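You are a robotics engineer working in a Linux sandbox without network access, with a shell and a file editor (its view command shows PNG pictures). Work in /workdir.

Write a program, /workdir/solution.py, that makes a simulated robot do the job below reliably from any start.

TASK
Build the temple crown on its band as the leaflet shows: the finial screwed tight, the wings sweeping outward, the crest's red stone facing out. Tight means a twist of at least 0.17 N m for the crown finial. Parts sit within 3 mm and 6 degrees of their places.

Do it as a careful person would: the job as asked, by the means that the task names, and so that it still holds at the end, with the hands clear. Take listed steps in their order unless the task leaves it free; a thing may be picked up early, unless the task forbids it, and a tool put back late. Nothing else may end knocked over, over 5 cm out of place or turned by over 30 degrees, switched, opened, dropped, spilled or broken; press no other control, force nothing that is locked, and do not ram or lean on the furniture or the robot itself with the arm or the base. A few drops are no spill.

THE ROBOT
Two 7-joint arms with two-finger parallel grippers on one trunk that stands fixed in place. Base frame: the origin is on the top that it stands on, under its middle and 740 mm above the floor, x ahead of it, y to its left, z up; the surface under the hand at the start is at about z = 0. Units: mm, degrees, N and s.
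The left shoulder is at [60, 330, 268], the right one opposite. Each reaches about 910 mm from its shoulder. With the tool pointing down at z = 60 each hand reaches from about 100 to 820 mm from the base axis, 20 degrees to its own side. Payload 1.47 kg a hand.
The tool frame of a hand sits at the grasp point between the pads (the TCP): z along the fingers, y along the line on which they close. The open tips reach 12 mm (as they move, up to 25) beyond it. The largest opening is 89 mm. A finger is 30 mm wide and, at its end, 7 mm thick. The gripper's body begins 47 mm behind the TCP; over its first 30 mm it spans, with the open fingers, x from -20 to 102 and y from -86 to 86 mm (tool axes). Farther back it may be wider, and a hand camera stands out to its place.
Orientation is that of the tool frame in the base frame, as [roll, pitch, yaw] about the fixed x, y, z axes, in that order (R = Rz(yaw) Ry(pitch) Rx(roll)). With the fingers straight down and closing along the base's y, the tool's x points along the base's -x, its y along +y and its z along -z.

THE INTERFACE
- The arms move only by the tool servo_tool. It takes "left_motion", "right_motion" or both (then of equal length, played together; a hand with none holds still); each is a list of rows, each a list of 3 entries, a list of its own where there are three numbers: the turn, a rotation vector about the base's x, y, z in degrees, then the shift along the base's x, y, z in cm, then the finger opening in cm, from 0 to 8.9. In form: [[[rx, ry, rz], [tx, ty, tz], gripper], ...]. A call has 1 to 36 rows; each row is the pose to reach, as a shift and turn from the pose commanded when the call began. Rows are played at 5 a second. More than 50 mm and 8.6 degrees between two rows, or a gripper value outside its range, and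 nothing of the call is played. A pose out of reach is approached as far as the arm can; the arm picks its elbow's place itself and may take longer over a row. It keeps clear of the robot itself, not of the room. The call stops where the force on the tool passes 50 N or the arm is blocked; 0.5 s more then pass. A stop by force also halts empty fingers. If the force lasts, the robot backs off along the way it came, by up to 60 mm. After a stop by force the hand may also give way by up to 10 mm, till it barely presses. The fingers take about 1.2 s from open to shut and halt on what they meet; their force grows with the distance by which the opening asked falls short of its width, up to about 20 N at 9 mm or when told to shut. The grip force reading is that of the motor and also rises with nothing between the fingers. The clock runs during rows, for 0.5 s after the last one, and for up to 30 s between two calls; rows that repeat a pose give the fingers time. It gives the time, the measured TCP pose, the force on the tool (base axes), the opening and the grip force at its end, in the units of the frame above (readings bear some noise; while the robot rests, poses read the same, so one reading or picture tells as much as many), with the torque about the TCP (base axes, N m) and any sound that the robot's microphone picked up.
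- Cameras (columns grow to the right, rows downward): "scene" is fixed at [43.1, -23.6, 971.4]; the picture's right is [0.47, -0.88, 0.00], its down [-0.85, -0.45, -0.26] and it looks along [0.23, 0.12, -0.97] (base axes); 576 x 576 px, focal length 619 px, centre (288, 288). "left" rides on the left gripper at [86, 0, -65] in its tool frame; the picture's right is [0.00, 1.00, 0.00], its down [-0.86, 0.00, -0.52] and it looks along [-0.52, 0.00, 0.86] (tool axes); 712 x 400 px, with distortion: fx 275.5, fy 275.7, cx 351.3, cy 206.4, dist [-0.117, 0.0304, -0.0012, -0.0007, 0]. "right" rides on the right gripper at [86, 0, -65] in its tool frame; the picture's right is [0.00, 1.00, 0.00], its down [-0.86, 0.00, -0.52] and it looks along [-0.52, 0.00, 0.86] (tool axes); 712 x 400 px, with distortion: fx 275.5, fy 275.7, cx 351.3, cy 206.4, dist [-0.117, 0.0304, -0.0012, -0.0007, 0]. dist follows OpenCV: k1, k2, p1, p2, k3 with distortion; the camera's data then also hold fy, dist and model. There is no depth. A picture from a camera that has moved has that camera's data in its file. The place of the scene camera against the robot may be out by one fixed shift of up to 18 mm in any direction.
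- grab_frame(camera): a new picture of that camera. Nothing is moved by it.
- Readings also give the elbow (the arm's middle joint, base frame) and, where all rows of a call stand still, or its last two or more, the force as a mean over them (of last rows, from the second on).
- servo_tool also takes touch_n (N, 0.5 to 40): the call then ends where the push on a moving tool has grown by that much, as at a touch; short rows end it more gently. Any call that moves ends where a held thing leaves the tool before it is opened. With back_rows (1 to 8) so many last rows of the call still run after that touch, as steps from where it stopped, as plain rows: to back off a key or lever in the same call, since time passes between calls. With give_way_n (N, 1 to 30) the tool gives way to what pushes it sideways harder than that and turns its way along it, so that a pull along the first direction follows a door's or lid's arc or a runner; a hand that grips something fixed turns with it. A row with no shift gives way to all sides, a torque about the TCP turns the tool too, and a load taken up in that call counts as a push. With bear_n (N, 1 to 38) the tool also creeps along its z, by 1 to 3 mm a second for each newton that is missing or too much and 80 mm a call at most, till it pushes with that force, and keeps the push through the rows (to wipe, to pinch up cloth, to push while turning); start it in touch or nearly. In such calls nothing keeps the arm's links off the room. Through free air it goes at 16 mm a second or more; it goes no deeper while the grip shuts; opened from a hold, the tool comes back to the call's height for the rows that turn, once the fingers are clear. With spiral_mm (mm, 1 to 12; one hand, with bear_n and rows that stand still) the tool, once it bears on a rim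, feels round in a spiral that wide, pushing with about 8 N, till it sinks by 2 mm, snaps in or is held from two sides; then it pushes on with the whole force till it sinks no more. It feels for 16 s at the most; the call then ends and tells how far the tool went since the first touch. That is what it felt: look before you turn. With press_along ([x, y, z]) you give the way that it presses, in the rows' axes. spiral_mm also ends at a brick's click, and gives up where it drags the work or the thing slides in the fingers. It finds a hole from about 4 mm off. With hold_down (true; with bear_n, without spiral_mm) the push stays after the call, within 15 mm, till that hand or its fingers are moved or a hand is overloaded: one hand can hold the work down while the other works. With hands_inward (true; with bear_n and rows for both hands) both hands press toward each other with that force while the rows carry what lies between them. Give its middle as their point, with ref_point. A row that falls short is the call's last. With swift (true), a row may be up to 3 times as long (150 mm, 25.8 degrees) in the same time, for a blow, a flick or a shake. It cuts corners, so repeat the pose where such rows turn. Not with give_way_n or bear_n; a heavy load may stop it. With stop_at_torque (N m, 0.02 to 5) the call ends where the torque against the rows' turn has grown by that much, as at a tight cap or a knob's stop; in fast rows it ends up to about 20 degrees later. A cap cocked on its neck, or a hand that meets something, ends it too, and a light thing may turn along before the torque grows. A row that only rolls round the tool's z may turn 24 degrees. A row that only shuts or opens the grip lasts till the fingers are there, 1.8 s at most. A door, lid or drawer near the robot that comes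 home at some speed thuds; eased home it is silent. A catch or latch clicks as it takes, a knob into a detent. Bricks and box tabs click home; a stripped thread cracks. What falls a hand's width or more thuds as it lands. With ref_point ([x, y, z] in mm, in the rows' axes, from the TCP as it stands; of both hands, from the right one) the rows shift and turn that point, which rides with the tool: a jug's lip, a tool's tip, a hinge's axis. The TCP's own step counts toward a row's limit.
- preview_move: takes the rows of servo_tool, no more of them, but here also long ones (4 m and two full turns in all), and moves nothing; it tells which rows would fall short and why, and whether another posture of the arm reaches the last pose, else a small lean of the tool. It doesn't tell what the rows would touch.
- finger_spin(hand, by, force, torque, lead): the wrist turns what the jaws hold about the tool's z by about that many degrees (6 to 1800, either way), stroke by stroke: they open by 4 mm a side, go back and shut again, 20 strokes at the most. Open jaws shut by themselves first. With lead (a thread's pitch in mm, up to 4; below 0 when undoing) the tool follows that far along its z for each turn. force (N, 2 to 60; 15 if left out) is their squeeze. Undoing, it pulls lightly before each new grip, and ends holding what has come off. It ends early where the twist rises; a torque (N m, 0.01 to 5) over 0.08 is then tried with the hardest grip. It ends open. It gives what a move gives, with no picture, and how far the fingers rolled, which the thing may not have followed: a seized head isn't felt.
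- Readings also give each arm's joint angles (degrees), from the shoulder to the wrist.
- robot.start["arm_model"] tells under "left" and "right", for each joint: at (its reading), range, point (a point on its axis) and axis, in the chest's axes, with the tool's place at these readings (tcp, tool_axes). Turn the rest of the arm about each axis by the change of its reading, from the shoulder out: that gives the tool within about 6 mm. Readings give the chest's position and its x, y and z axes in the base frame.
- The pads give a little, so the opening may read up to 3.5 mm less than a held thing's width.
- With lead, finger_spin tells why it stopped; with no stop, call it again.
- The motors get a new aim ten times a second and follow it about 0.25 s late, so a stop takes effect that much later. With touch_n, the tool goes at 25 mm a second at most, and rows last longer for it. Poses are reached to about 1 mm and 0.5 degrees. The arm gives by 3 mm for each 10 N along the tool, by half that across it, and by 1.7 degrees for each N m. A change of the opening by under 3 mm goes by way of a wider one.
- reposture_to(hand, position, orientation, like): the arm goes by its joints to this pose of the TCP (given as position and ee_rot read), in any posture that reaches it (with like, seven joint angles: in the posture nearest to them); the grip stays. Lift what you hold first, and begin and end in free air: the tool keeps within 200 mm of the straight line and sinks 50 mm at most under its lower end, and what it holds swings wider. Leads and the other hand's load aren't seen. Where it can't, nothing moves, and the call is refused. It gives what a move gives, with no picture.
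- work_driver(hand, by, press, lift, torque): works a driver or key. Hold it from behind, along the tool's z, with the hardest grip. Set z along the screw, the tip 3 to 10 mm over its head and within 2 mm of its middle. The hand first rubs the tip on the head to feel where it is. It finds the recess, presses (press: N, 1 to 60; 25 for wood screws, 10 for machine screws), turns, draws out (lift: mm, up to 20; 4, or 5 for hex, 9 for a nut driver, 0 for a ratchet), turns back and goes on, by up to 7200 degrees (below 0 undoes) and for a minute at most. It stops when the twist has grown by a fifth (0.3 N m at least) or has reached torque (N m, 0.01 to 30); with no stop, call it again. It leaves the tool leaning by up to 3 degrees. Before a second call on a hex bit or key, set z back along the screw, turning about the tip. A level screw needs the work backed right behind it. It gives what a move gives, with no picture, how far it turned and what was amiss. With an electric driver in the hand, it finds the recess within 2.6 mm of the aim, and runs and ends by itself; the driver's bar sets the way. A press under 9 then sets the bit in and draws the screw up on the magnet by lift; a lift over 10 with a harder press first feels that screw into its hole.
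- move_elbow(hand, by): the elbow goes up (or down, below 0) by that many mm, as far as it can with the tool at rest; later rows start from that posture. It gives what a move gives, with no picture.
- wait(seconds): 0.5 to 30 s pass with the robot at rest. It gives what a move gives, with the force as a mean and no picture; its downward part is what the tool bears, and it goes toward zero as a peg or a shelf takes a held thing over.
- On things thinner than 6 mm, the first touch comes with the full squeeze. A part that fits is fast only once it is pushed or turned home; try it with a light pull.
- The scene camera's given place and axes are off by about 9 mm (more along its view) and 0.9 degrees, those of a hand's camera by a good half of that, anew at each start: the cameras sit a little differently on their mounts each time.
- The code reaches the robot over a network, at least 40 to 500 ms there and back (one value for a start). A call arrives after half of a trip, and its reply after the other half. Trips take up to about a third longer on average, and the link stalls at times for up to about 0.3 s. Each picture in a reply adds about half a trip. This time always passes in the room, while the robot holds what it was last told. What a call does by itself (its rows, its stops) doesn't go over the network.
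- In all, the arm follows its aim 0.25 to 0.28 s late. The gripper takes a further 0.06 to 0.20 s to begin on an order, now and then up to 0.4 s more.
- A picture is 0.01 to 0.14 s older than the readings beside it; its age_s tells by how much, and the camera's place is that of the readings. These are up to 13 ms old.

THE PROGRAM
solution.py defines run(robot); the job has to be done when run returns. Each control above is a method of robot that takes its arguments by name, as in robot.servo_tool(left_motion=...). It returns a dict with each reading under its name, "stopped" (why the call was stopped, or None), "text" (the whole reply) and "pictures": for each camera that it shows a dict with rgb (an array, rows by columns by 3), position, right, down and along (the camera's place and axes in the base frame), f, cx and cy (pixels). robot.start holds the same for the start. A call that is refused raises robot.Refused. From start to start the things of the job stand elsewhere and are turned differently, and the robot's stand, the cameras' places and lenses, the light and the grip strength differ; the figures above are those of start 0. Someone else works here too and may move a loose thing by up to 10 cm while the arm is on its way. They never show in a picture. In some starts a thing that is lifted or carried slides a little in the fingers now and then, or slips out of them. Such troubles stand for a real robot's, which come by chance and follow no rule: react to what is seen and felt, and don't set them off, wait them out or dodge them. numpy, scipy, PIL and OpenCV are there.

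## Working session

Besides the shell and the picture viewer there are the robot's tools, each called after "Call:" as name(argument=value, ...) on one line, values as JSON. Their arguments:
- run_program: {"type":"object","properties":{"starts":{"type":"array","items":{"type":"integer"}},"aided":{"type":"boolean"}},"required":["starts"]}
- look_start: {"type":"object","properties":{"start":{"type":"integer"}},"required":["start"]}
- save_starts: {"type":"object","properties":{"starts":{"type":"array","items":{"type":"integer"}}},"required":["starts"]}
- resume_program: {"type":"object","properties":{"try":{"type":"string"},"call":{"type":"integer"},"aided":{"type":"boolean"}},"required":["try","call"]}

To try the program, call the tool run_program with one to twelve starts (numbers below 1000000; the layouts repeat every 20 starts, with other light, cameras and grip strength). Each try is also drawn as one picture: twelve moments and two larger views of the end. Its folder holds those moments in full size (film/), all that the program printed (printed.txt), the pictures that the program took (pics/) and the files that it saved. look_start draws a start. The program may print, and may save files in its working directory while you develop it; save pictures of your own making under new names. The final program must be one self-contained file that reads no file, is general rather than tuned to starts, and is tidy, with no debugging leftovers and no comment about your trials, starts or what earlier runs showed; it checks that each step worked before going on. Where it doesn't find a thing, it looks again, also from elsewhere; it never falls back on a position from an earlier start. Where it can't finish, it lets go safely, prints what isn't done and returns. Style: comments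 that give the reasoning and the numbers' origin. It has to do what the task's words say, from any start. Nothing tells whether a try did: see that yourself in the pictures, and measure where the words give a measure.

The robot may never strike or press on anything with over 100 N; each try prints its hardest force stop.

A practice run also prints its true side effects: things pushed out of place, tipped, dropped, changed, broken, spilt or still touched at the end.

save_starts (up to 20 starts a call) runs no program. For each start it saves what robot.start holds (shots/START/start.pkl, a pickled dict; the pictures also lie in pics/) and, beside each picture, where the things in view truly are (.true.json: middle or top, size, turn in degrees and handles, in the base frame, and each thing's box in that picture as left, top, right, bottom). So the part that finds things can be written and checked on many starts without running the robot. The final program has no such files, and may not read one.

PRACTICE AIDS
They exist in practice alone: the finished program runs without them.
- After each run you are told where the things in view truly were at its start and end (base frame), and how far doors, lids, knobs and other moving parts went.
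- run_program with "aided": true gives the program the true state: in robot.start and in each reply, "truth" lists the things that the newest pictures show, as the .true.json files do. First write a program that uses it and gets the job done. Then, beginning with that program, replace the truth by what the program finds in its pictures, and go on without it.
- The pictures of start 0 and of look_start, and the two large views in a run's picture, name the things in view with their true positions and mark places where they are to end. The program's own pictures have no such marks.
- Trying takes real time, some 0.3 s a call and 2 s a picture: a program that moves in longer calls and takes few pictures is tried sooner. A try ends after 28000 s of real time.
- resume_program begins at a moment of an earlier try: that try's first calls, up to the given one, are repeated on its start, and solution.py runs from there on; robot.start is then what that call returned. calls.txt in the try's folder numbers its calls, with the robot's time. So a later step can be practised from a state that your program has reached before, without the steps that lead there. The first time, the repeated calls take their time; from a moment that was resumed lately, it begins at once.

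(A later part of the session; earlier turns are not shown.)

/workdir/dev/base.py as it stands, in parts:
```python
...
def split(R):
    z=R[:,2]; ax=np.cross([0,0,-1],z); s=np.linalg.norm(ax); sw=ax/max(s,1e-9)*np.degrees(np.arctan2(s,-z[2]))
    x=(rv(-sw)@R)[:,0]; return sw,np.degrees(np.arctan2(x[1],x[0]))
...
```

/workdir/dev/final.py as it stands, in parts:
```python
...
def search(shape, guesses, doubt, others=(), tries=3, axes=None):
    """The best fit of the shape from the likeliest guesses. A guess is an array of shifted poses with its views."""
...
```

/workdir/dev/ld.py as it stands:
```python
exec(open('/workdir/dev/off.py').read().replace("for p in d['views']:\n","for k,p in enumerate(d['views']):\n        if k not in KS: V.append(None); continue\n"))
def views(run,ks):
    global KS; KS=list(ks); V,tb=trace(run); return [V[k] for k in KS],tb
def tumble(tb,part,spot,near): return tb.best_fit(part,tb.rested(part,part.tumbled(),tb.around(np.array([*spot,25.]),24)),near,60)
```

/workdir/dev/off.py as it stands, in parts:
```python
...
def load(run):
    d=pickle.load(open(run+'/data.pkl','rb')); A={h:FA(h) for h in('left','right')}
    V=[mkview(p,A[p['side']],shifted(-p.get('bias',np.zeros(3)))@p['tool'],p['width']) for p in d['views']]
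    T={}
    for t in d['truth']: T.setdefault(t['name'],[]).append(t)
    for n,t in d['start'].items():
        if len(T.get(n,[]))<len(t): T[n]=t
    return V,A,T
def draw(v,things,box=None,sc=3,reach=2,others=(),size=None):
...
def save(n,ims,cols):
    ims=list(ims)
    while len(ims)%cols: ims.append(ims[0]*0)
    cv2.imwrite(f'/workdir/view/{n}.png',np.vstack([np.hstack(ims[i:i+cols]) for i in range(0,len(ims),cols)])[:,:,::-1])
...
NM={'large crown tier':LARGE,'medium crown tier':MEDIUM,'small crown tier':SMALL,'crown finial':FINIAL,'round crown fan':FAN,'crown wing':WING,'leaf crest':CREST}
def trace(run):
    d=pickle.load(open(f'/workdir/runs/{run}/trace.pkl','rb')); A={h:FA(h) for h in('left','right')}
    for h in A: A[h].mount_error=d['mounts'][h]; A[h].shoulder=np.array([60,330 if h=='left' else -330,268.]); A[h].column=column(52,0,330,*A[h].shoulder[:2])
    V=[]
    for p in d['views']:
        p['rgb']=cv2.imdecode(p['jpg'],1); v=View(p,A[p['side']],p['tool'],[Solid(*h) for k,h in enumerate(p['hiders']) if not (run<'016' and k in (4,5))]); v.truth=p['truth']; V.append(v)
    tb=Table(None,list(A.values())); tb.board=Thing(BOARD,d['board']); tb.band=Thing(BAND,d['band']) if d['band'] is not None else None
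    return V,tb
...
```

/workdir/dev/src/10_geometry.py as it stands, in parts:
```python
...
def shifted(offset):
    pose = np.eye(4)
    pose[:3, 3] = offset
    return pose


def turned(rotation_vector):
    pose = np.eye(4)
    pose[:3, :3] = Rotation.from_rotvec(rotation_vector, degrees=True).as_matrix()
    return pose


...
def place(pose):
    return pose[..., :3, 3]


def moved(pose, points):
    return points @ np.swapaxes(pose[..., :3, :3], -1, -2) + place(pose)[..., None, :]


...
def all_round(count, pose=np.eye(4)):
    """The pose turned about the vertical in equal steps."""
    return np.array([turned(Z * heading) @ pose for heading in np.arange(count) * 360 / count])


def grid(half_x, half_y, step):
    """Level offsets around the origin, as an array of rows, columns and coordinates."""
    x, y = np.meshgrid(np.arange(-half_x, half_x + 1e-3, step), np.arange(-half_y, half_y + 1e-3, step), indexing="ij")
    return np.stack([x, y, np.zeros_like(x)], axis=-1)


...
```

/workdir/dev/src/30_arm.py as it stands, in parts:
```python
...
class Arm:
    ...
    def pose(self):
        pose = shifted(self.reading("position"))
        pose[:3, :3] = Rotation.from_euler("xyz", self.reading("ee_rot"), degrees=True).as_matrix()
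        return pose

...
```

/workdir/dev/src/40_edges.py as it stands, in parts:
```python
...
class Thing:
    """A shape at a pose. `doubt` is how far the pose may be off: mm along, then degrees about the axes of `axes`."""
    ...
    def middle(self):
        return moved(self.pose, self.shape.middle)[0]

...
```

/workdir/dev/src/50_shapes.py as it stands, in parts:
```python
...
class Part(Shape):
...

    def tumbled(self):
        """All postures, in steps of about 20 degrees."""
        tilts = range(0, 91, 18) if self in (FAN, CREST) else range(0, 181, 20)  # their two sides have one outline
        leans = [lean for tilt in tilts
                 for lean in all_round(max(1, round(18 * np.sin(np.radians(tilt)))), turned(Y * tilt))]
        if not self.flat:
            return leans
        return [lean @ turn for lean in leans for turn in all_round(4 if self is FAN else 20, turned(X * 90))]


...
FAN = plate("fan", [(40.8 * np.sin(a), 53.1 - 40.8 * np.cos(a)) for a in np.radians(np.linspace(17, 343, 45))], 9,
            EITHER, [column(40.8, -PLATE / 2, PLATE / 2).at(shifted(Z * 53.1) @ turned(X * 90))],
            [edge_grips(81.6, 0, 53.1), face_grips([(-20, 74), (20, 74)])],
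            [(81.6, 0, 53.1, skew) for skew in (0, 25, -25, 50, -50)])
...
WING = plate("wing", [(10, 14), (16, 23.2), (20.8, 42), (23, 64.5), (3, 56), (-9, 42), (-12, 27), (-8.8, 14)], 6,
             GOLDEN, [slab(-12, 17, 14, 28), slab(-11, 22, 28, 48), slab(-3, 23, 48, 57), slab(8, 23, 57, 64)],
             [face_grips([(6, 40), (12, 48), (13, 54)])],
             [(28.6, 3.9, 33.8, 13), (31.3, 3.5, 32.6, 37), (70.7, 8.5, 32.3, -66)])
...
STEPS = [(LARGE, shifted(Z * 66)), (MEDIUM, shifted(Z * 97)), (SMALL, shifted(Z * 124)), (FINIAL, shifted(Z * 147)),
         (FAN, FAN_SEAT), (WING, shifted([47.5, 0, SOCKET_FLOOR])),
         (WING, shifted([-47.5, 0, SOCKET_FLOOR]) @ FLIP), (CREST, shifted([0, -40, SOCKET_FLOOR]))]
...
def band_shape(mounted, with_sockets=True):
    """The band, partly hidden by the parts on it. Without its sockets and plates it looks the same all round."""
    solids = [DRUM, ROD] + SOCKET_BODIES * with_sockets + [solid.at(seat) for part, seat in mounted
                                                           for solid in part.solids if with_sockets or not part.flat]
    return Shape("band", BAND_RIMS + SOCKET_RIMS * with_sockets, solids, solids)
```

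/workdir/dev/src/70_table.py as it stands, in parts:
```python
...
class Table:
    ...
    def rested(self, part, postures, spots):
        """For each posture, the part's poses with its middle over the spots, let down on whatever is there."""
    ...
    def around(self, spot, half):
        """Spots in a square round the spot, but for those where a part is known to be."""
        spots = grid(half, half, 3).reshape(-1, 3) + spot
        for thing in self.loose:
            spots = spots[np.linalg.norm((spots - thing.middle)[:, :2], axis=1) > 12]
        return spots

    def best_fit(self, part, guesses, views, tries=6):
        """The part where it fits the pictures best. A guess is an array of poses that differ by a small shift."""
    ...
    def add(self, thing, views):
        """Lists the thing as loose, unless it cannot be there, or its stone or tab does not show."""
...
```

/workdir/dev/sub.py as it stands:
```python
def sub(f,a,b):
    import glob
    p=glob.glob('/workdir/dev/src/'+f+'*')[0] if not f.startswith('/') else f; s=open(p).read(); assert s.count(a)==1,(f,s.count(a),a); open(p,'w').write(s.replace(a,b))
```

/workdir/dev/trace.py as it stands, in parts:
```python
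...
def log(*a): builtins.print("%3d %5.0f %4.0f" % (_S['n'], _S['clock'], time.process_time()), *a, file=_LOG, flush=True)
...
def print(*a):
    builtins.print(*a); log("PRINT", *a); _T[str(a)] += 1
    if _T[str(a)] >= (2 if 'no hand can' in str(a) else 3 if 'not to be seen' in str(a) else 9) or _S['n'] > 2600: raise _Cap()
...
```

Call:
run_program(starts=[46,49,50,52,58,59], aided=true)

```text
start 46: the program ran to its end; ended at 1235 s after 721 calls; force stops 0; side effects: none; picture: runs/036_start46/film.png
truly, at the start (base frame, mm): bedded crown band middle [311.0, -62.0, 85.0], turned -68.0 degrees; large crown tier middle [131.0, -102.0, 21.0], turned 8.0 degrees; medium crown tier middle [134.0, 59.0, 14.0], turned -57.0 degrees; small crown tier middle [315.0, 126.0, 24.0], turned 134.0 degrees; round crown fan middle [355.0, -250.0, 60.0], turned -90.0 degrees; leaf crest middle [195.0, -250.0, 48.0], turned -90.0 degrees; crown wing middle [275.0, -205.0, 46.0], turned -90.0 degrees; crown wing middle [275.0, -305.0, 46.0], turned -90.0 degrees; crown finial middle [235.0, 220.0, 33.0], turned -94.0 degrees; red work board middle [320.0, -50.0, 13.0], turned -90.0 degrees; crown leaflet middle [601.0, -105.0, 133.0], turned -90.0 degrees; yellow polishing cloth middle [541.0, 341.0, 20.0]
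truly, at the end (base frame, mm): bedded crown band middle [311.0, -62.0, 85.0], turned -68.0 degrees; large crown tier middle [311.0, -61.0, 81.0], turned -20.0 degrees; medium crown tier middle [311.0, -63.0, 110.0], turned 128.0 degrees; small crown tier middle [311.0, -62.0, 135.0], turned -113.0 degrees; round crown fan middle [348.0, -47.0, 94.0], turned -68.0 degrees; leaf crest middle [274.0, -77.0, 82.0], turned -68.0 degrees; crown wing middle [291.0, -14.0, 80.0], turned 112.0 degrees; crown wing middle [331.0, -111.0, 80.0], turned -67.0 degrees; crown finial middle [311.0, -62.0, 168.0], turned 120.0 degrees; folded blue t-shirt middle [345.0, -536.0, 29.0], turned -90.0 degrees; folded blue t-shirt middle [359.0, -534.0, 9.0], turned -91.0 degrees
truly, parts that move: red gift box inner wall turns from 90 (shut) to 0 (open) degrees: -0 at the start, -0 to -0 on the way, -0 at the end; red gift box left front ear turns from 90 (shut) to 0 (open) degrees: -0 at the start, -0 to -0 on the way, -0 at the end
The crown is built.

start 49: the program ran to its end; ended at 1271 s after 697 calls; force stops 0; side effects: none; picture: runs/036_start49/film.png
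truly, at the start (base frame, mm): bedded crown band middle [272.0, 46.0, 85.0], turned -5.0 degrees; large crown tier middle [426.0, -91.0, 28.0], turned 133.0 degrees; medium crown tier middle [123.0, 46.0, 14.0], turned -59.0 degrees; small crown tier middle [392.0, 119.0, 24.0], turned 94.0 degrees; round crown fan middle [355.0, -200.0, 60.0], turned -90.0 degrees; leaf crest middle [195.0, -200.0, 48.0], turned -90.0 degrees; crown wing middle [275.0, -155.0, 46.0], turned -90.0 degrees; crown wing middle [275.0, -255.0, 46.0], turned -90.0 degrees; crown finial middle [266.0, 245.0, 33.0], turned -132.0 degrees; red work board middle [320.0, 0.0, 13.0], turned -90.0 degrees; crown leaflet middle [603.0, 37.0, 133.0], turned -91.0 degrees; blue work t-shirt middle [299.0, 440.0, 50.0]; washing basket middle [385.0, 444.0, 30.0], turned -90.0 degrees; yellow polishing cloth middle [541.0, 391.0, 20.0]
truly, at the end (base frame, mm): bedded crown band middle [272.0, 46.0, 85.0], turned -5.0 degrees; large crown tier middle [272.0, 45.0, 81.0], turned 9.0 degrees; medium crown tier middle [272.0, 45.0, 110.0], turned 104.0 degrees; small crown tier middle [271.0, 47.0, 135.0], turned -74.0 degrees; round crown fan middle [275.0, 86.0, 94.0], turned -5.0 degrees; leaf crest middle [269.0, 6.0, 82.0], turned -5.0 degrees; crown wing middle [325.0, 41.0, 80.0], turned -5.0 degrees; crown wing middle [219.0, 51.0, 80.0], turned 175.0 degrees; crown finial middle [272.0, 46.0, 168.0], turned -40.0 degrees; folded blue t-shirt middle [345.0, -486.0, 29.0], turned -90.0 degrees; blue work t-shirt middle [299.0, 440.0, 50.0]; folded blue t-shirt middle [359.0, -484.0, 9.0], turned -91.0 degrees
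truly, parts that move: red gift box inner wall turns from 90 (shut) to 0 (open) degrees: -0 at the start, -0 to -0 on the way, -0 at the end
The crown is built.

start 50: the program ran to its end; ended at 1270 s after 675 calls; force stops 0; side effects: none; picture: runs/036_start50/film.png
truly, at the start (base frame, mm): bedded crown band middle [372.0, 6.0, 85.0], turned -179.0 degrees; large crown tier middle [139.0, 110.0, 22.0], turned 175.0 degrees; medium crown tier middle [340.0, 170.0, 26.0], turned -141.0 degrees; small crown tier middle [395.0, 274.0, 24.0], turned 45.0 degrees; round crown fan middle [355.0, -150.0, 60.0], turned -90.0 degrees; leaf crest middle [195.0, -150.0, 48.0], turned -90.0 degrees; crown wing middle [275.0, -105.0, 46.0], turned -90.0 degrees; crown wing middle [275.0, -205.0, 46.0], turned -90.0 degrees; crown finial middle [251.0, 131.0, 33.0], turned -36.0 degrees; red work board middle [320.0, 50.0, 13.0], turned -90.0 degrees; crown leaflet middle [603.0, 52.0, 133.0], turned -89.0 degrees; folded blue t-shirt middle [346.0, -436.0, 29.0], turned -89.0 degrees; folded blue t-shirt middle [359.0, -434.0, 9.0], turned -91.0 degrees; blue work t-shirt middle [299.0, 491.0, 50.0]
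truly, at the end (base frame, mm): bedded crown band middle [372.0, 6.0, 85.0], turned -179.0 degrees; large crown tier middle [372.0, 5.0, 81.0], turned 72.0 degrees; medium crown tier middle [372.0, 6.0, 110.0], turned -160.0 degrees; small crown tier middle [372.0, 6.0, 135.0], turned -21.0 degrees; round crown fan middle [373.0, -34.0, 94.0], turned -179.0 degrees; leaf crest middle [371.0, 46.0, 82.0], turned -178.0 degrees; crown wing middle [319.0, 5.0, 80.0], turned -179.0 degrees; crown wing middle [425.0, 8.0, 80.0], turned 1.0 degrees; crown finial middle [372.0, 6.0, 168.0], turned -31.0 degrees; washing basket middle [385.0, 494.0, 30.0], turned -90.0 degrees; folded blue t-shirt middle [346.0, -436.0, 29.0], turned -89.0 degrees
The crown is built.

start 52: the program ran to its end; ended at 1526 s after 905 calls; force stops 0; side effects: none; picture: runs/036_start52/film.png
truly, at the start (base frame, mm): bedded crown band middle [222.0, -73.0, 85.0], turned 104.0 degrees; large crown tier middle [415.0, 93.0, 28.0], turned 179.0 degrees; medium crown tier middle [389.0, 230.0, 26.0], turned 116.0 degrees; small crown tier middle [412.0, -42.0, 24.0], turned -118.0 degrees; round crown fan middle [355.0, -250.0, 60.0], turned -90.0 degrees; leaf crest middle [195.0, -250.0, 48.0], turned -90.0 degrees; crown wing middle [275.0, -205.0, 46.0], turned -90.0 degrees; crown wing middle [275.0, -305.0, 46.0], turned -90.0 degrees; crown finial middle [427.0, 155.0, 33.0], turned -87.0 degrees; crown leaflet middle [609.0, -99.0, 133.0], turned -91.0 degrees; red work board middle [320.0, -50.0, 13.0], turned -90.0 degrees; folded blue t-shirt middle [346.0, -536.0, 29.0], turned -89.0 degrees; folded blue t-shirt middle [359.0, -534.0, 9.0],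 turned -91.0 degrees; blue work t-shirt middle [299.0, 391.0, 50.0]; yellow polishing cloth middle [541.0, 341.0, 20.0]
truly, at the end (base frame, mm): bedded crown band middle [222.0, -73.0, 85.0], turned 104.0 degrees; large crown tier middle [223.0, -73.0, 81.0], turned -35.0 degrees; medium crown tier middle [222.0, -73.0, 110.0], turned -129.0 degrees; small crown tier middle [222.0, -73.0, 135.0], turned -6.0 degrees; round crown fan middle [183.0, -82.0, 94.0], turned -76.0 degrees; leaf crest middle [261.0, -63.0, 82.0], turned 104.0 degrees; crown wing middle [234.0, -124.0, 80.0], turned -76.0 degrees; crown wing middle [210.0, -22.0, 80.0], turned 104.0 degrees; crown finial middle [222.0, -73.0, 168.0], turned -96.0 degrees; folded blue t-shirt middle [346.0, -536.0, 29.0], turned -89.0 degrees; folded blue t-shirt middle [359.0, -534.0, 9.0], turned -91.0 degrees
truly, parts that move: red gift box inner wall turns from 90 (shut) to 0 (open) degrees: -0 at the start, -0 to -0 on the way, -0 at the end; red gift box wall top turns from 90 (shut) to 0 (open) degrees: -0 at the start, -0 to -0 on the way, -0 at the end
Trouble: the left arm was stopped on its way: stopped (left hand): the held thing left the tool; the commanded pose is now the measured one
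Trouble: the left arm was stopped on its way: stopped (left hand): the held thing left the tool; the commanded pose is now the measured one
The crown is built.

start 58: the program ran to its end; ended at 1400 s after 842 calls; force stops 0; side effects: none; picture: runs/036_start58/film.png
truly, at the start (base frame, mm): bedded crown band middle [370.0, 37.0, 85.0], turned -85.0 degrees; large crown tier middle [385.0, 291.0, 28.0], turned -156.0 degrees; medium crown tier middle [168.0, 56.0, 26.0], turned -14.0 degrees; small crown tier middle [115.0, -102.0, 12.0], turned 92.0 degrees; round crown fan middle [355.0, -150.0, 60.0], turned -90.0 degrees; leaf crest middle [195.0, -150.0, 48.0], turned -90.0 degrees; crown wing middle [275.0, -105.0, 46.0], turned -90.0 degrees; crown wing middle [275.0, -205.0, 46.0], turned -90.0 degrees; crown finial middle [132.0, 150.0, 21.0], turned -27.0 degrees; red work board middle [320.0, 50.0, 13.0], turned -90.0 degrees; crown leaflet middle [618.0, 57.0, 133.0], turned -91.0 degrees; folded blue t-shirt middle [346.0, -436.0, 29.0], turned -89.0 degrees
truly, at the end (base frame, mm): bedded crown band middle [365.0, 40.0, 85.0], turned -84.0 degrees; large crown tier middle [365.0, 39.0, 81.0], turned -2.0 degrees; medium crown tier middle [365.0, 40.0, 110.0], turned -64.0 degrees; small crown tier middle [366.0, 39.0, 135.0], turned 35.0 degrees; round crown fan middle [405.0, 44.0, 94.0], turned -84.0 degrees; leaf crest middle [326.0, 35.0, 82.0], turned -85.0 degrees; crown wing middle [371.0, -13.0, 80.0], turned -84.0 degrees; crown wing middle [360.0, 91.0, 80.0], turned 96.0 degrees; crown finial middle [365.0, 40.0, 168.0], turned 8.0 degrees; wooden cloth tray middle [355.0, 695.0, 10.0], turned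 0.0 degrees; blue work t-shirt middle [299.0, 491.0, 50.0]; washing basket middle [385.0, 494.0, 30.0], turned -90.0 degrees; folded blue t-shirt middle [346.0, -436.0, 29.0], turned -89.0 degrees
Trouble: the finial is no longer where it was
Trouble: the left arm was stopped on its way: stopped in row 3 (left hand): the held thing left the tool; the commanded pose is now the measured one
The crown is built.

start 59: the program ran to its end; ended at 2056 s after 1106 calls; force stops 0; side effects: none; picture: runs/036_start59/film.png
truly, at the start (base frame, mm): bedded crown band middle [342.0, -89.0, 85.0], turned 104.0 degrees; large crown tier middle [133.0, 9.0, 22.0], turned 170.0 degrees; medium crown tier middle [230.0, 157.0, 26.0], turned 47.0 degrees; small crown tier middle [341.0, -228.0, 24.0], turned -96.0 degrees; round crown fan middle [355.0, -300.0, 60.0], turned -90.0 degrees; leaf crest middle [195.0, -300.0, 48.0], turned -90.0 degrees; crown wing middle [275.0, -255.0, 46.0], turned -90.0 degrees; crown wing middle [275.0, -355.0, 46.0], turned -90.0 degrees; crown finial middle [294.0, 132.0, 33.0], turned 81.0 degrees; folded blue t-shirt middle [345.0, -586.0, 29.0], turned -90.0 degrees; folded blue t-shirt middle [359.0, -584.0, 9.0], turned -91.0 degrees; yellow polishing cloth middle [541.0, 291.0, 20.0]; washing basket middle [385.0, 344.0, 30.0], turned -90.0 degrees; blue work t-shirt middle [299.0, 340.0, 50.0]; red work board middle [320.0, -100.0, 13.0], turned -90.0 degrees; crown leaflet middle [608.0, -179.0, 133.0], turned -90.0 degrees
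truly, at the end (base frame, mm): bedded crown band middle [341.0, -89.0, 85.0], turned 104.0 degrees; large crown tier middle [342.0, -89.0, 81.0], turned 169.0 degrees; medium crown tier middle [341.0, -89.0, 110.0], turned -2.0 degrees; small crown tier middle [341.0, -89.0, 135.0], turned 31.0 degrees; round crown fan middle [467.0, -299.0, 14.0], turned -104.0 degrees; leaf crest middle [195.0, -300.0, 48.0], turned -90.0 degrees; crown wing middle [275.0, -255.0, 46.0], turned -90.0 degrees; crown wing middle [275.0, -355.0, 46.0], turned -90.0 degrees; crown finial middle [341.0, -89.0, 168.0], turned -1.0 degrees; folded blue t-shirt middle [345.0, -586.0, 29.0], turned -90.0 degrees; folded blue t-shirt middle [359.0, -584.0, 9.0], turned -91.0 degrees
truly, parts that move: red gift box inner wall turns from 90 (shut) to 0 (open) degrees: -0 at the start, -0 to -0 on the way, -0 at the end; red gift box left front ear turns from 90 (shut) to 0 (open) degrees: -0 at the start, -0 to -0 on the way, -0 at the end; red gift box front wall turns from 90 (shut) to 0 (open) degrees: -0 at the start, -0 to -0 on the way, -0 at the end; red gift box wall top turns from 90 (shut) to 0 (open) degrees: -0 at the start, -0 to -0 on the way, -0 at the end
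Trouble: the fan is not to be seen in the hand
Trouble: the fan is not to be seen
Trouble: the fan is not to be seen
Trouble: the fan is not to be seen
DEV CAP
```

```bash
cd /workdir; V='xxxx' W=230 dev/lg 036_start59 | awk '$1>=425' | grep -v 'find_parts\|at seat None\|route 2\|hover\|touch_n\|refit True\|found wing\|found crest' | head -70
```

```text
439   893   88 TROUBLE in show the fan is not to be seen in the hand
439   893   88 PRINT Trouble: the fan is not to be seen in the hand
500   997   98   changed spots [[427.0, -314.0], [254.0, -453.0], [322.0, 254.0]]
501   997   98   changed spots [[427.0, -314.0], [411.0, -126.0], [351.0, 260.0], [133.0, 14.0]]
520  1025  104   tumbled [65, 66, 67, 68] fan [ 445.2 -338.6   61.2] tilt 1 yaw 150 sup 0.21 | err [-21.8 -39.6  47.2] true tilt 90 yaw -104.0
540  1058  110     tab 0.45 83
540  1058  110   tumbled [69, 70, 71, 72] fan [ 250.7 -432.9   46.4] tilt 19 yaw 179 sup 0.34 | err [-216.3 -133.9   32.4] true tilt 90 yaw -104.0
562  1095  116     tab 0.29 92
562  1095  116   tumbled [73, 74, 75, 76] fan [303.4 237.5  56.4] tilt 35 yaw 173 sup 0.30 | err [-163.6  536.5   42.4] true tilt 90 yaw -104.0
583  1132  124     tab 0.52 73
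583  1132  124   tumbled [77, 78, 79, 80] fan [ 343.1 -300.7   51.3] tilt 36 yaw -91 sup 0.22 | err [-123.9   -1.7   37.3] true tilt 90 yaw -104.0
603  1168  131     tab 0.48 77
603  1168  131   tumbled [81, 82, 83, 84] fan [ 386.8 -116.7   47.7] tilt 41 yaw -125 sup 0.35 | err [-80.2 182.3  33.7] true tilt 90 yaw -104.0
626  1209  137     tab 0.34 68
626  1209  137   tumbled [85, 86, 87, 88] fan [327.3 236.6  51.2] tilt 36 yaw 172 sup 0.28 | err [-139.7  535.6   37.2] true tilt 90 yaw -104.0
648  1250  145     tab 0.38 78
648  1250  145   tumbled [89, 90, 91, 92] fan [141.4  -4.8  43.3] tilt 90 yaw -0 sup 0.25 | err [-325.6  294.2   29.3] true tilt 90 yaw -104.0
671  1293  152   tumbled [93, 94, 95, 96] fan [336.6 -92.3  58.6] tilt 9 yaw 51 sup 0.44 | err [-130.4  206.7   44.6] true tilt 90 yaw -104.0
674  1306  152 TROUBLE in step the fan is not to be seen
674  1306  152 PRINT Trouble: the fan is not to be seen
730  1398  161   changed spots [[427.0, -314.0], [255.0, -450.0]]
731  1398  162   changed spots [[427.0, -314.0], [411.0, -126.0], [351.0, 259.0], [133.0, 14.0]]
750  1425  169     tab 0.60 72
750  1425  169   tumbled [108, 109, 110, 111] fan [ 450.6 -289.1   51.6] tilt 36 yaw 77 sup 0.21 | err [-16.4   9.9  37.6] true tilt 90 yaw -104.0
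770  1461  177     tab 0.23 91
770  1461  177   tumbled [112, 113, 114, 115] fan [ 235.  -435.2   39.9] tilt 91 yaw -84 sup 0.24 | err [-232.  -136.2   25.9] true tilt 90 yaw -104.0
790  1497  183     tab 0.60 76
790  1497  183   tumbled [116, 117, 118, 119] fan [ 349.1 -296.9   55.5] tilt 28 yaw -91 sup 0.22 | err [-117.9    2.1   41.5] true tilt 90 yaw -104.0
810  1532  190     tab 0.31 90
810  1532  190   tumbled [120, 121, 122, 123] fan [ 391.6 -118.5   41.1] tilt 87 yaw 166 sup 0.31 | err [-75.4 180.5  27.1] true tilt 90 yaw -104.0
832  1571  196     tab 0.56 101
832  1571  196   tumbled [124, 125, 126, 127] fan [338.  227.9  33.8] tilt 113 yaw -19 sup 0.45 | err [-129.   526.9   19.8] true tilt 90 yaw -104.0
853  1606  202     tab 0.45 64
853  1606  202   tumbled [128, 129, 130, 131] fan [164.8  -7.8  34.7] tilt 93 yaw -149 sup 0.31 | err [-302.2  291.2   20.7] true tilt 90 yaw -104.0
873  1640  209     tab 0.34 91
873  1640  209   tumbled [132, 133, 134, 135] fan [268.7 232.5  34.9] tilt 94 yaw -106 sup 0.34 | err [-198.3  531.5   20.9] true tilt 90 yaw -104.0
875  1651  209 TROUBLE in step the fan is not to be seen
875  1651  209 PRINT Trouble: the fan is not to be seen
932  1744  218   changed spots [[426.0, -314.0], [356.0, 262.0], [256.0, -453.0], [380.0, 278.0]]
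933  1744  219   changed spots [[427.0, -314.0], [411.0, -126.0], [357.0, 263.0], [133.0, 14.0]]
952  1772  224   tumbled [147, 148, 149, 150] fan [ 447.1 -338.1   61. ] tilt 1 yaw 150 sup 0.22 | err [-19.9 -39.1  47. ] true tilt 90 yaw -104.0
973  1808  232     tab 0.28 86
973  1808  232   tumbled [151, 152, 153, 154] fan [335.1 237.9  46.2] tilt 89 yaw -73 sup 0.30 | err [-131.9  536.9   32.2] true tilt 90 yaw -104.0
994  1849  239     tab 0.22 87
994  1849  239   tumbled [155, 156, 157, 158] fan [ 235.4 -442.8   40.7] tilt 91 yaw -88 sup 0.28 | err [-231.6 -143.8   26.7] true tilt 90 yaw -104.0
1015  1885  246     tab 0.25 82
1015  1885  246   tumbled [159, 160, 161, 162] fan [380.1 285.7  39.4] tilt 144 yaw 43 sup 0.28 | err [-86.9 584.7  25.4] true tilt 90 yaw -104.0
1036  1924  252     tab 0.61 76
1036  1924  252   tumbled [163, 164, 165, 166] fan [ 343.1 -312.4   50.2] tilt 35 yaw -90 sup 0.24 | err [-123.9  -13.4   36.2] true tilt 90 yaw -104.0
1056  1959  259     tab 0.27 81
1056  1959  260   tumbled [167, 168, 169, 170] fan [ 385.2 -119.4   46.4] tilt 139 yaw 48 sup 0.39 | err [-81.8 179.6  32.4] true tilt 90 yaw -104.0
1080  2002  266     tab 0.38 83
1080  2002  267   tumbled [171, 172, 173, 174] fan [151.3  -7.6  33.1] tilt 76 yaw -40 sup 0.30 | err [-315.7  291.4   19.1] true tilt 90 yaw -104.0
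1103  2043  274   tumbled [175, 176, 177, 178] fan [344.1 -87.8  55. ] tilt 12 yaw 121 sup 0.48 | err [-122.9  211.2   41. ] true tilt 90 yaw -104.0
1106  2056  274 TROUBLE in step the fan is not to be seen
1106  2056  274 PRINT Trouble: the fan is not to be seen
1106  2056  274 END
```

```bash
cd /workdir; V='xxxx' W=200 dev/lg 036_start58 | grep 'refit\|PRINT\|PLAN\|spiral\|spin' | cut -c1-170 | head -50
```

```text
 98   170   72 PLAN large tier right 19.7 w58 grip [-3.   0.  28.3] z [0.64, -0.0, -0.77] x [0.77, 0.0, 0.64] tool [381.9 290.1  40.3] heading 17 [ 78.  48. -13.  89. -52
132   225   74   refit True [21] band [370.   37.1  85. ] tilt 0 yaw -85 sup 0.81 | err [-0.   0.1  0. ] true tilt 0 yaw -85.0
159   265   74   refit True [22, 23, 24] band [370.   37.1  85. ] tilt 0 yaw -85 sup 0.81 | err [-0.   0.1  0. ] true tilt 0 yaw -85.0
163   271   76 PLAN medium tier right 22.7 w46 grip [ 0.   0.  25.7] z [0.0, -0.0, -1.0] x [1.0, 0.0, 0.0] tool [168.1  56.1  37.7] heading 56 [ 74.   8.  -0. 143.  -0.  
207   333   78   refit True [28] band [370.   37.1  85. ] tilt 0 yaw -85 sup 0.81 | err [-0.   0.1  0. ] true tilt 0 yaw -85.0
229   366   78   refit True [29, 30, 31] band [370.   37.1  85. ] tilt 0 yaw -85 sup 0.81 | err [-0.   0.1  0. ] true tilt 0 yaw -85.0
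233   372   80 PLAN small tier left 19.8 w33 grip [ 0.  0. 27.] z [0.0, -0.0, -1.0] x [1.0, 0.0, 0.0] tool [ 115.1 -101.9   27. ] heading 67 [ 83.  15.   0. 136.   0.  29
265   421   81   refit True [35] band [370.   37.1  85. ] tilt 0 yaw -85 sup 0.81 | err [-0.   0.1  0. ] true tilt 0 yaw -85.0
288   454   82   refit True [36, 37, 38] band [370.   37.1  85. ] tilt 0 yaw -85 sup 0.81 | err [-0.   0.1  0. ] true tilt 0 yaw -85.0
292   460   83 PLAN finial right 21.2 w24 grip [-4.3  0.  30.4] z [-0.26, -0.0, -0.97] x [0.97, 0.0, -0.26] tool [128.6 152.7  30.4] heading -39 [ 75.  20.   5. 130.  28.
297   469   83 PRINT Trouble: the finial is no longer where it was
328   514   84   refit True [40, 41, 42, 43, 44, 45] band [370.   37.1  85. ] tilt 0 yaw -85 sup 0.81 | err [-0.   0.1  0. ] true tilt 0 yaw -85.0
360   567   96 PLAN finial left 20.1 w24 grip [-4.3  0.  30.4] z [-0.26, -0.0, -0.97] x [0.97, 0.0, -0.26] tool [ 69.1 150.4  30.4] heading -60 [ 83. -21.  -1. 175.   8. 
406   624   97   refit True [54] band [370.   37.1  85. ] tilt 0 yaw -85 sup 0.81 | err [-0.   0.1  0. ] true tilt 0 yaw -85.0
414   646   97     servo_tool left {'bear_n': 8, 'spiral_mm': 3, 'press_along': [0, 0, -1]} [363.3  37.  178.9] w 24.1 F [-0.9, -0.7, 0.2] | the left tool went since the 
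415   648   97 PRINT Trouble: the left arm was stopped on its way: stopped in row 3 (left hand): the held thing left the tool; the commanded pose is now the measured one
445   689   98   refit False [55, 56, 57, 58, 59, 60] band [370.   37.1  85. ] tilt 0 yaw -85 sup 0.81 | err [ 5.  -2.9  0. ] true tilt 0 yaw -84.0
516   784  109   refit True [73] band [365.3  39.7  85. ] tilt 0 yaw -84 sup 0.78 | err [ 0.3 -0.3 -0. ] true tilt 0 yaw -84.0
525   857  109     finger_spin right {'by': 1800, 'force': 15, 'torque': 0.25, 'lead': 1.5} [364.9  39.5 179. ] w 37.8 F [0.6, -0.7, -0.3] | fingers rolled: 1050.0 / stro
526   918  109     finger_spin right {'by': 1800, 'force': 15, 'torque': 0.25, 'lead': 1.5} [365.5  39.6 175.4] w 38.3 F [-0.2, 0.0, 0.5] | fingers rolled: 900.0 / stroke
527   962  109     finger_spin right {'by': 1800, 'force': 15, 'torque': 0.25, 'lead': 1.5} [365.5  39.6 175.2] w 36.7 F [0.6, -1.1, 0.6] | fingers rolled: 232.0 / stroke
545   984  109   refit True [74, 75, 76] band [365.3  39.7  85. ] tilt 0 yaw -84 sup 0.78 | err [ 0.3 -0.3 -0. ] true tilt 0 yaw -84.0
549   990  112 PLAN fan left 22.8 w82 grip [ 0.  -1.7 57.7] z [-0.0, 0.34, -0.94] x [0.0, -0.94, -0.34] tool [ 356.5 -149.8   71.1] heading -0 [50. 37.  3. 91. 17. 65. 43
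591  1048  113   refit True [81] band [365.3  39.7  85. ] tilt 0 yaw -84 sup 0.78 | err [ 0.3 -0.3 -0. ] true tilt 0 yaw -84.0
615  1078  114   refit True [82, 83, 84] band [365.3  39.7  85. ] tilt 0 yaw -84 sup 0.78 | err [ 0.3 -0.3 -0. ] true tilt 0 yaw -84.0
630  1097  115   refit True [85, 86, 87] band [365.3  39.7  85. ] tilt 0 yaw -84 sup 0.78 | err [ 0.3 -0.3 -0. ] true tilt 0 yaw -84.0
634  1103  118 PLAN wing right 21.8 w4 grip [ 8.5  0.  54.3] z [-0.17, -0.0, -0.98] x [0.98, 0.0, -0.17] tool [ 275.2 -108.    67.9] heading -90 [ 46. -16.  -3. 166.  17.
670  1161  119   refit True [90] band [365.3  39.7  85. ] tilt 0 yaw -84 sup 0.78 | err [ 0.3 -0.3 -0. ] true tilt 0 yaw -84.0
697  1193  119   refit True [91, 92, 93] band [365.3  39.7  85. ] tilt 0 yaw -84 sup 0.78 | err [ 0.3 -0.3 -0. ] true tilt 0 yaw -84.0
701  1200  121 PLAN wing right 19.1 w4 grip [ 6.  -0.  68.6] z [0.0, 0.0, -1.0] x [-1.0, 0.0, 0.0] tool [ 274.8 -205.4   82.5] heading 90 [ 30. -31.  -0. 172.   0.  39. -
729  1246  121   refit True [96] band [365.3  39.7  85. ] tilt 0 yaw -84 sup 0.78 | err [ 0.3 -0.3 -0. ] true tilt 0 yaw -84.0
756  1278  122   refit True [97, 98, 99] band [365.3  39.7  85. ] tilt 0 yaw -84 sup 0.78 | err [ 0.3 -0.3 -0. ] true tilt 0 yaw -84.0
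760  1284  124 PLAN crest right 18.9 w4 grip [-14.3  -0.   65.6] z [0.5, 0.0, -0.87] x [-0.87, 0.0, -0.5] tool [ 195.4 -135.3   78. ] heading 90 [ 65.  -6.   0. 151. -13.
794  1334  125   refit True [102] band [365.5  38.9  85. ] tilt 0 yaw -84 sup 0.68 | err [ 0.5 -1.1 -0. ] true tilt 0 yaw -84.0
819  1366  125   refit True [103, 104, 105] band [365.2  39.5  85. ] tilt 0 yaw -84 sup 0.62 | err [ 0.2 -0.5 -0. ] true tilt 0 yaw -84.0
837  1391  126   refit True [106, 107, 108] band [365.2  39.5  85. ] tilt 0 yaw -84 sup 0.62 | err [ 0.2 -0.5 -0. ] true tilt 0 yaw -84.0
842  1400  126 PRINT The crown is built.
```

```bash
cd /workdir; V='xxxx' W=420 dev/lg 036_start58 | awk '$1>=360 && $1<=416' | grep -v route; V='xxxx' W=300 dev/lg 036_start59 | awk '$1>=405 && $1<=440' | grep -v route; cat > /tmp/v.py <<'EOF'
exec(open('/workdir/dev/ld.py').read())
V,tb=views('036_start59',[65,66,67,68]); t=Thing(FAN,shifted([467,-299,14])@turned(Z*-104)@turned(X*90)@shifted(-FAN.middle))
ims=[draw(v,[],([460,-305,14],90),size=330) for v in V]
d=pickle.load(open('/workdir/runs/036_start59/trace.pkl','rb')); im=cv2.imdecode(d['scenes'][-1]['jpg'],1)
ims+= [cv2.resize(im,(330,330))]; V,tb=views('036_start59',[108,109,110]); ims+=[draw(v,[],([460,-305,14],90),size=330) for v in V]
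save('a',ims,4)
EOF
python3 /tmp/v.py
```

```text
360   567   96 PLAN finial left 20.1 w24 grip [-4.3  0.  30.4] z [-0.26, -0.0, -0.97] x [0.97, 0.0, -0.26] tool [ 69.1 150.4  30.4] heading -60 [ 83. -21.  -1. 175.   8.  41.  15.]
365   575   96   hover finial [ 71.1 146.7  21. ] tilt 0 yaw -90 sup 0.79 | err [ 0.1 -0.3 -0. ] true tilt 0 yaw -26.0
388   598   96   picked w 24.9 19.9 view 51
401   618   97   held views [52, 53] w 24.9 kept sup 0.70 foot moved [-0.3  0.   0.2] turn [ 0.1 -0.2  0. ] finial [328.4  59.4 250.9] tilt 0 yaw 90 sup 0.75 | err [ 0.4  0.4 -0.1] true tilt 0 yaw 124.0
406   624   97   refit True [54] band [370.   37.1  85. ] tilt 0 yaw -85 sup 0.81 | err [-0.   0.1  0. ] true tilt 0 yaw -85.0
413   632   97     servo_tool left {'touch_n': 4} [365.4  36.4 187.3] w 24.9 F [-1.3, 2.0, -0.1] | stopped in row 5 (left hand): the force on the tool changed by as much as was asked; the commanded pose now lies on the row's line, as far along as the tool got
414   646   97     servo_tool left {'bear_n': 8, 'spiral_mm': 3, 'press_along': [0, 0, -1]} [363.3  37.  178.9] w 24.1 F [-0.9, -0.7, 0.2] | the left tool went since the first touch: [-2.2, 0.1, -4.7] / stopped in row 2 (left hand): it sank and bears again, or is held from two sides; the commanded pose is now the measured one
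414   646   97 TROUBLE in insert the finial did not come to rest at its place
415   648   97     servo_tool left {} [365.4  33.5 261.3] w 0.0 F [0.2, -1.1, 4.2] | stopped in row 3 (left hand): the held thing left the tool; the commanded pose is now the measured one
415   648   97 TROUBLE in travel the left arm was stopped on its way: stopped in row 3 (left hand): the held thing left the tool; the commanded pose is now the measured one
415   648   97 PRINT Trouble: the left arm was stopped on its way: stopped in row 3 (left hand): the held thing left the tool; the commanded pose is now the measured one
406   837   86 PLAN fan right 21.7 w82 grip [-0.   1.7 57.7] z [0.0, -0.34, -0.94] x [0.0, 0.94, -0.34] tool [ 356.6 -300.3   70.6] heading 0 [  5.  -1.  -0. 145.   2.  56.   3.]
410   844   86   hover fan [ 354.8 -300.    59.9] tilt 0 yaw -90 sup 0.89 | err [-0.2 -0.  -0.1] true tilt 0 yaw -90.0
422   861   86   picked w 81.0 27.1 view 50
424   865   87     reposture_to right {} [ 358.6 -143.   275. ] w 7.2 F [-0.3, 1.0, 0.1] | heard: thud / stopped (right hand): the held thing left the tool; the commanded pose is now the measured one
424   865   87 TROUBLE in travel the right arm was stopped on its way: stopped (right hand): the held thing left the tool; the commanded pose is now the measured one
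439   893   88 TROUBLE in show the fan is not to be seen in the hand
439   893   88 PRINT Trouble: the fan is not to be seen in the hand
```

View /workdir/view/a.png

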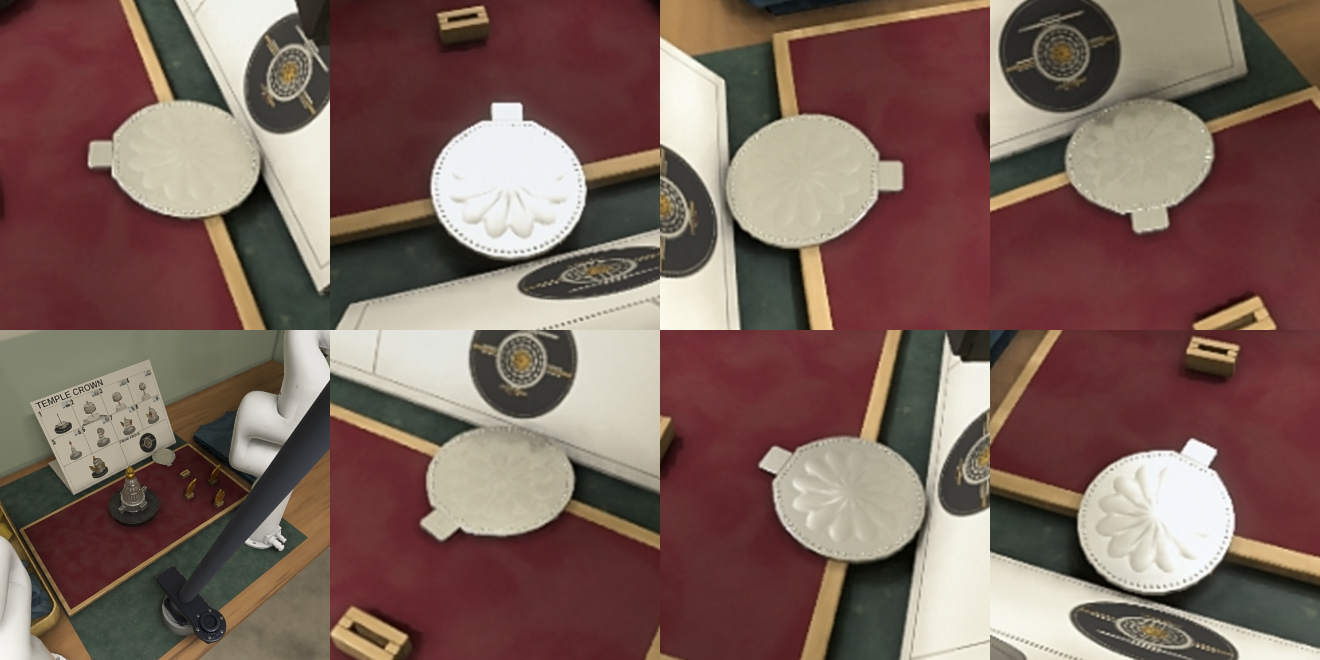

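```bash
cd /workdir; grep -B1 -A1 -h 'spiral_mm' runs/0{28,29,3}*/log.txt | cut -c1-200 | sed 's/the force on the tool changed.*//; s/servo_tool//; s/press_along.*\]}//' | head -70
```

```text
775  1296  134      right {'touch_n': 4} [ 206.8 -123.   117.6] w 81.9 F [0.2, 0.3, 0.2] | stopped in row 4 (right hand): 
776  1307  134      right {'bear_n': 8, 'spiral_mm': 3, ' [ 209.2 -124.1  104.2] w 81.9 F [-0.2, -0.1, 1.0] | the right tool went since the first touch: [1.1, -3.3, 
776  1307  134   inserted off [ 3.   1.2 -0.5] F [-0.2 -0.1  1. ] [ 42. -24.  -2. 163.  22.  53.  41.]
--
1328  2143  255      right {'touch_n': 4} [ 279.3 -199.6   70.4] w 38.2 F [0.1, 0.4, 0.5] | stopped in row 5 (right hand): 
1329  2152  255      right {'bear_n': 8, 'spiral_mm': 3, ' [ 278.9 -197.3   60.2] w 38.2 F [-1.1, -0.1, 1.6] | the right tool went since the first touch: [-0.3, 1.4,
1330  2153  255      right {'touch_n': 7} [ 279.1 -197.4   60.3] w 38.2 F [0.2, 0.1, 0.8] | stopped in row 2 (right hand): 
--
351   522   88      left {'touch_n': 4} [379.2 136.8 183.5] w 32.9 F [0.4, -0.1, -0.6] | head pan, tilt: [-0.9, 62.7] / stopped in row 4 (left hand): 
352   533   88      left {'bear_n': 8, 'spiral_mm': 3, ' [379.5 138.4 148.6] w 32.9 F [0.1, 0.1, 0.7] | the left tool went since the first touch: [-0.1, 1.7, -2.3] /
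352   533   88   inserted off [ 0.6  0.5 -2.4] F [0.1 0.1 0.7] [ 31. -13.   0. 145.   1.  46.   5.]
--
508  1055   84      right {'touch_n': 4} [169.9 -15.4 126.1] w 3.6 F [0.7, -0.7, 0.2] | stopped in row 5 (right hand): 
509  1066   85      right {'bear_n': 8, 'spiral_mm': 3, ' [167.2 -16.9 114.1] w 3.6 F [1.6, 0.0, 0.0] | the right tool went since the first touch: [-2.5, -0.8, -0.6]
509  1066   85   inserted off [-1.1  0.9 -0.7] F [1.6 0.  0. ] [ 68. -17.   4. 155.   0.  41. 130.]
--
691  1169  101      right {'touch_n': 4} [180.9 -99.6 130.5] w 3.5 F [0.6, 0.5, 0.5] | stopped in row 4 (right hand): 
692  1172  101      right {'bear_n': 8, 'spiral_mm': 3, ' [ 181.9 -100.1  118.1] w 3.5 F [0.3, 0.9, 1.3] | the right tool went since the first touch: [-0.5, -1.2, -1
693  1173  101      right {'touch_n': 7} [181.8 -99.7 118.1] w 3.5 F [-0.3, -0.9, 1.2] | stopped in row 2 (right hand): 
--
362   581   75      right {'touch_n': 4} [180.9 -15.3 187. ] w 32.9 F [-0.1, -0.6, 0.0] | stopped in row 5 (right hand): 
363   585   75      right {'bear_n': 8, 'spiral_mm': 3, ' [180.5 -15.6 153.8] w 32.9 F [-0.7, 0.2, 0.2] | the right tool went since the first touch: [-0.5, -0.5, -32
363   585   75   inserted off [-0.1  0.4 -0.3] F [-0.7  0.2  0.2] [ 60. -17.   1. 148.  18.  55.  64.]
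--
440   691   78      left {'touch_n': 4} [187.8 -12.8 187.2] w 24.0 F [-0.5, 0.2, -0.9] | stopped in row 5 (left hand): 
441   707   78      left {'bear_n': 8, 'spiral_mm': 3, ' [187.1 -12.2 182.5] w 24.0 F [2.2, -1.1, 0.2] | the left tool went since the first touch: [-0.8, 0.4, -1.3] 
441   707   78   inserted off [-0.9 -0.1 -1.3] F [ 2.2 -1.1  0.2] [  51.  -18.   -4.  151.   53.   57. -121.]
--
332   498   66      right {'touch_n': 4} [ 379.4 -161.8  185.1] w 24.9 F [0.3, -0.8, -0.6] | stopped in row 4 (right hand): 
333   505   66      right {'bear_n': 8, 'spiral_mm': 3, ' [ 378.7 -161.7  180.4] w 24.9 F [1.6, 2.2, -1.3] | the right tool went since the first touch: [-0.2, -0.3, 
333   505   66   inserted off [-0.1  0.5 -1. ] F [ 1.6  2.2 -1.3] [ 26. -18.   2. 144.   0.  54.  98.]
--
550   980   94      right {'touch_n': 4} [ 335.4 -119.7  112.2] w 3.5 F [-0.8, 0.5, 0.2] | stopped in row 4 (right hand): 
551   999   94      right {'bear_n': 8, 'spiral_mm': 3, ' [ 334.1 -122.2  101. ] w 3.5 F [0.5, 0.8, 7.6] | the right tool went since the first touch: [-1.5, -2.0, -1
551   999   94   inserted off [ 0.4 -0.7  0.1] F [0.5 0.8 7.6] [  20.   -6.   -4.  152.   55.   53. -139.]
--
326   553   81      right {'touch_n': 4} [371.9   6.2 185.2] w 24.8 F [-0.5, -1.2, 0.5] | stopped in row 5 (right hand): 
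327   560   81      right {'bear_n': 8, 'spiral_mm': 3, ' [371.4   5.2 180.4] w 24.8 F [-0.1, 1.0, 0.5] | the right tool went since the first touch: [-0.3, -1.1, -4.
327   560   81   inserted off [-0.3 -0.3 -0.8] F [-0.1  1.   0.5] [ 48.   0.  -1. 126.   1.  53. -15.]
--
413   632   97      left {'touch_n': 4} [365.4  36.4 187.3] w 24.9 F [-1.3, 2.0, -0.1] | stopped in row 5 (left hand): 
414   646   97      left {'bear_n': 8, 'spiral_mm': 3, ' [363.3  37.  178.9] w 24.1 F [-0.9, -0.7, 0.2] | the left tool went since the first touch: [-2.2, 0.1, -4.7]
414   646   97 TROUBLE in insert the finial did not come to rest at its place
--
210   364   76      right {'touch_n': 4} [343.  -89.1 183.4] w 44.8 F [-0.7, -0.1, 0.0] | stopped in row 5 (right hand): 
211   385   76      right {'bear_n': 8, 'spiral_mm': 3, ' [340.7 -89.5 120.8] w 44.5 F [-0.2, 1.2, 3.1] | the right tool went since the first touch: [-2.2, 0.0, -2.7
211   385   76   inserted off [-1.4 -0.1 -2.7] F [-0.2  1.2  3.1] [ 38.  -9.   3. 146.   0.  44. 132.]
```

```bash
cd /workdir; cat > /tmp/e.py <<'EOF'
exec(open('/workdir/dev/sub.py').read())
sub('50','''    def tumbled(self):
''','''    def lying(self):
        """The postures in which it lies flat. Only the wing has two outlines that way, and the fan is nearly round."""
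        tilts = [X * 90] + [-X * 90] * (self is WING) if self.flat else [Y * 105]
        return [posture for tilt in tilts for posture in all_round(4 if self is FAN else 18, turned(tilt))]

    def tumbled(self):
''')
EOF
python3 /tmp/e.py; cat > dev/c5.py <<'EOF'
exec(open('/workdir/dev/ld.py').read())
import re
PN={p.name:(n,p) for n,p in NM.items()}; cases=[]; seen=set()
for f in sorted(glob.glob('/workdir/runs/02[89]_*/log.txt')+glob.glob('/workdir/runs/03*/log.txt')):
    ks=None
    for l in open(f):
        m=re.search(r'find_parts views (\[[\d, ]*\])',l)
        if m: ks=eval(m[1])
        m=re.search(r'tumbled (\[[\d, ]*\]) ([a-z ]+) \[([^\]]*)\].*sup ([\d.]+) \| err \[([^\]]*)\] true tilt (\d+)',l)
        if m and ks:
            true=np.array(m[3].split(),float)-np.array(m[5].split(),float); key=(f,m[2],tuple((true/10).round()))
            if key not in seen and int(m[6])>30: seen.add(key); cases.append((f.split('/')[-2],ks,m[2],true,m[6]))
print(len(cases))
for run,ks,name,true,tilt in cases[int(sys.argv[1])::2]:
    V,tb=views(run,ks); n,part=PN[name]; T=V[-1].truth; k=0
    for p,seat in STEPS:
        if any(np.linalg.norm(np.array(q['centre'])-moved(tb.band.pose@seat,p.middle)[0])<6 for q in T[PN[p.name][0]]): k+=1
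        else: break
    tb.mounted=STEPS[:k]; tb.band.shape=band_shape(tb.mounted)
    tb.holders=[(WING,shifted(place(tb.board.pose)+[x,y,14])@turned(Z*-90)) for x,y in ((35,-200),(-125,-200),(-45,-155),(-45,-255))]
    tb.loose=[Thing(p,shifted(q['centre'])@turned(Z*q['yaw'])@shifted(-p.middle)) for nn,p in NM.items() for q in T[nn] if q.get('tilt',0)<15 and q['centre'][2]<70]
    tiles = moved(tb.board.pose, grid(199.5, 285, 57).reshape(-1, 3) - 55 * X)
    t0=time.time(); t=tb.best_fit(part,[poses for tile in tiles for poses in tb.rested(part, part.lying(), tb.around(tile, 27))],V)
    print(run,len(ks),name,true.round(),tilt,'sup %.2f err %.0f'%(t.support,np.linalg.norm(true-t.middle)),t.middle.round(),'%.0fs'%(time.time()-t0),flush=True)
EOF
(timeout 570 python3 dev/c5.py 0 > /tmp/a0 2>&1 & timeout 570 python3 dev/c5.py 1 > /tmp/a1 2>&1; wait); cat /tmp/a0 /tmp/a1
```

```text
19
028_start0 11 small tier [402. -52.  27.] 114 sup 0.60 err 1 [402. -52.  28.] 20s
028_start11 11 wing [318. 149.  14.] 90 sup 0.85 err 1 [318. 150.  15.] 33s
029_start5 11 crest [ 425. -184.   14.] 90 sup 0.82 err 2 [ 425. -184.   16.] 23s
029_start5 11 crest [343. -99.  14.] 90 sup 0.72 err 1 [343. -98.  15.] 20s
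030_start16 11 crest [320.  -1.  14.] 90 sup 0.67 err 2 [321.  -0.  15.] 17s
030_start16 11 small tier [369.  35.  28.] 92 sup 0.55 err 1 [369.  35.  29.] 17s
031_start16 18 wing [360.  41.  14.] 90 sup 0.48 err 197 [470. 205.  17.] 29s
031_start16 18 crest [258. -92.  14.] 90 sup 0.36 err 391 [461. 242.  14.] 15s
032_start33 11 fan [ 257. -145.   46.] 127 sup 0.31 err 149 [174. -23.  64.] 6s
036_start59 11 fan [ 467. -299.   14.] 90 sup 0.80 err 1 [ 466. -299.   15.] 6s
19
028_start11 11 wing [ 296. -129.   14.] 90 sup 0.73 err 1 [ 296. -128.   14.] 31s
028_start15 11 wing [332.  45.  29.] 101 sup 0.62 err 332 [ 479. -252.    8.] 32s
029_start5 11 crest [239. 132.  14.] 90 sup 0.77 err 1 [239. 132.  15.] 19s
030_start16 11 wing [375.  65.  14.] 90 sup 0.74 err 1 [375.  65.  15.] 30s
030_start16 11 small tier [354.  25.  27.] 114 sup 0.56 err 1 [354.  26.  27.] 17s
030_start16 11 finial [320.  -4.  26.] 101 sup 0.56 err 1 [319.  -4.  26.] 20s
031_start16 18 wing [392. 133.  14.] 90 sup 0.48 err 106 [470. 205.  17.] 27s
031_start16 18 crest [271. -43.  14.] 90 sup 0.36 err 343 [461. 242.  14.] 15s
032_start33 11 fan [ 257. -145.   46.] 127 sup 0.30 err 504 [ 42. 308.  -3.] 6s
```

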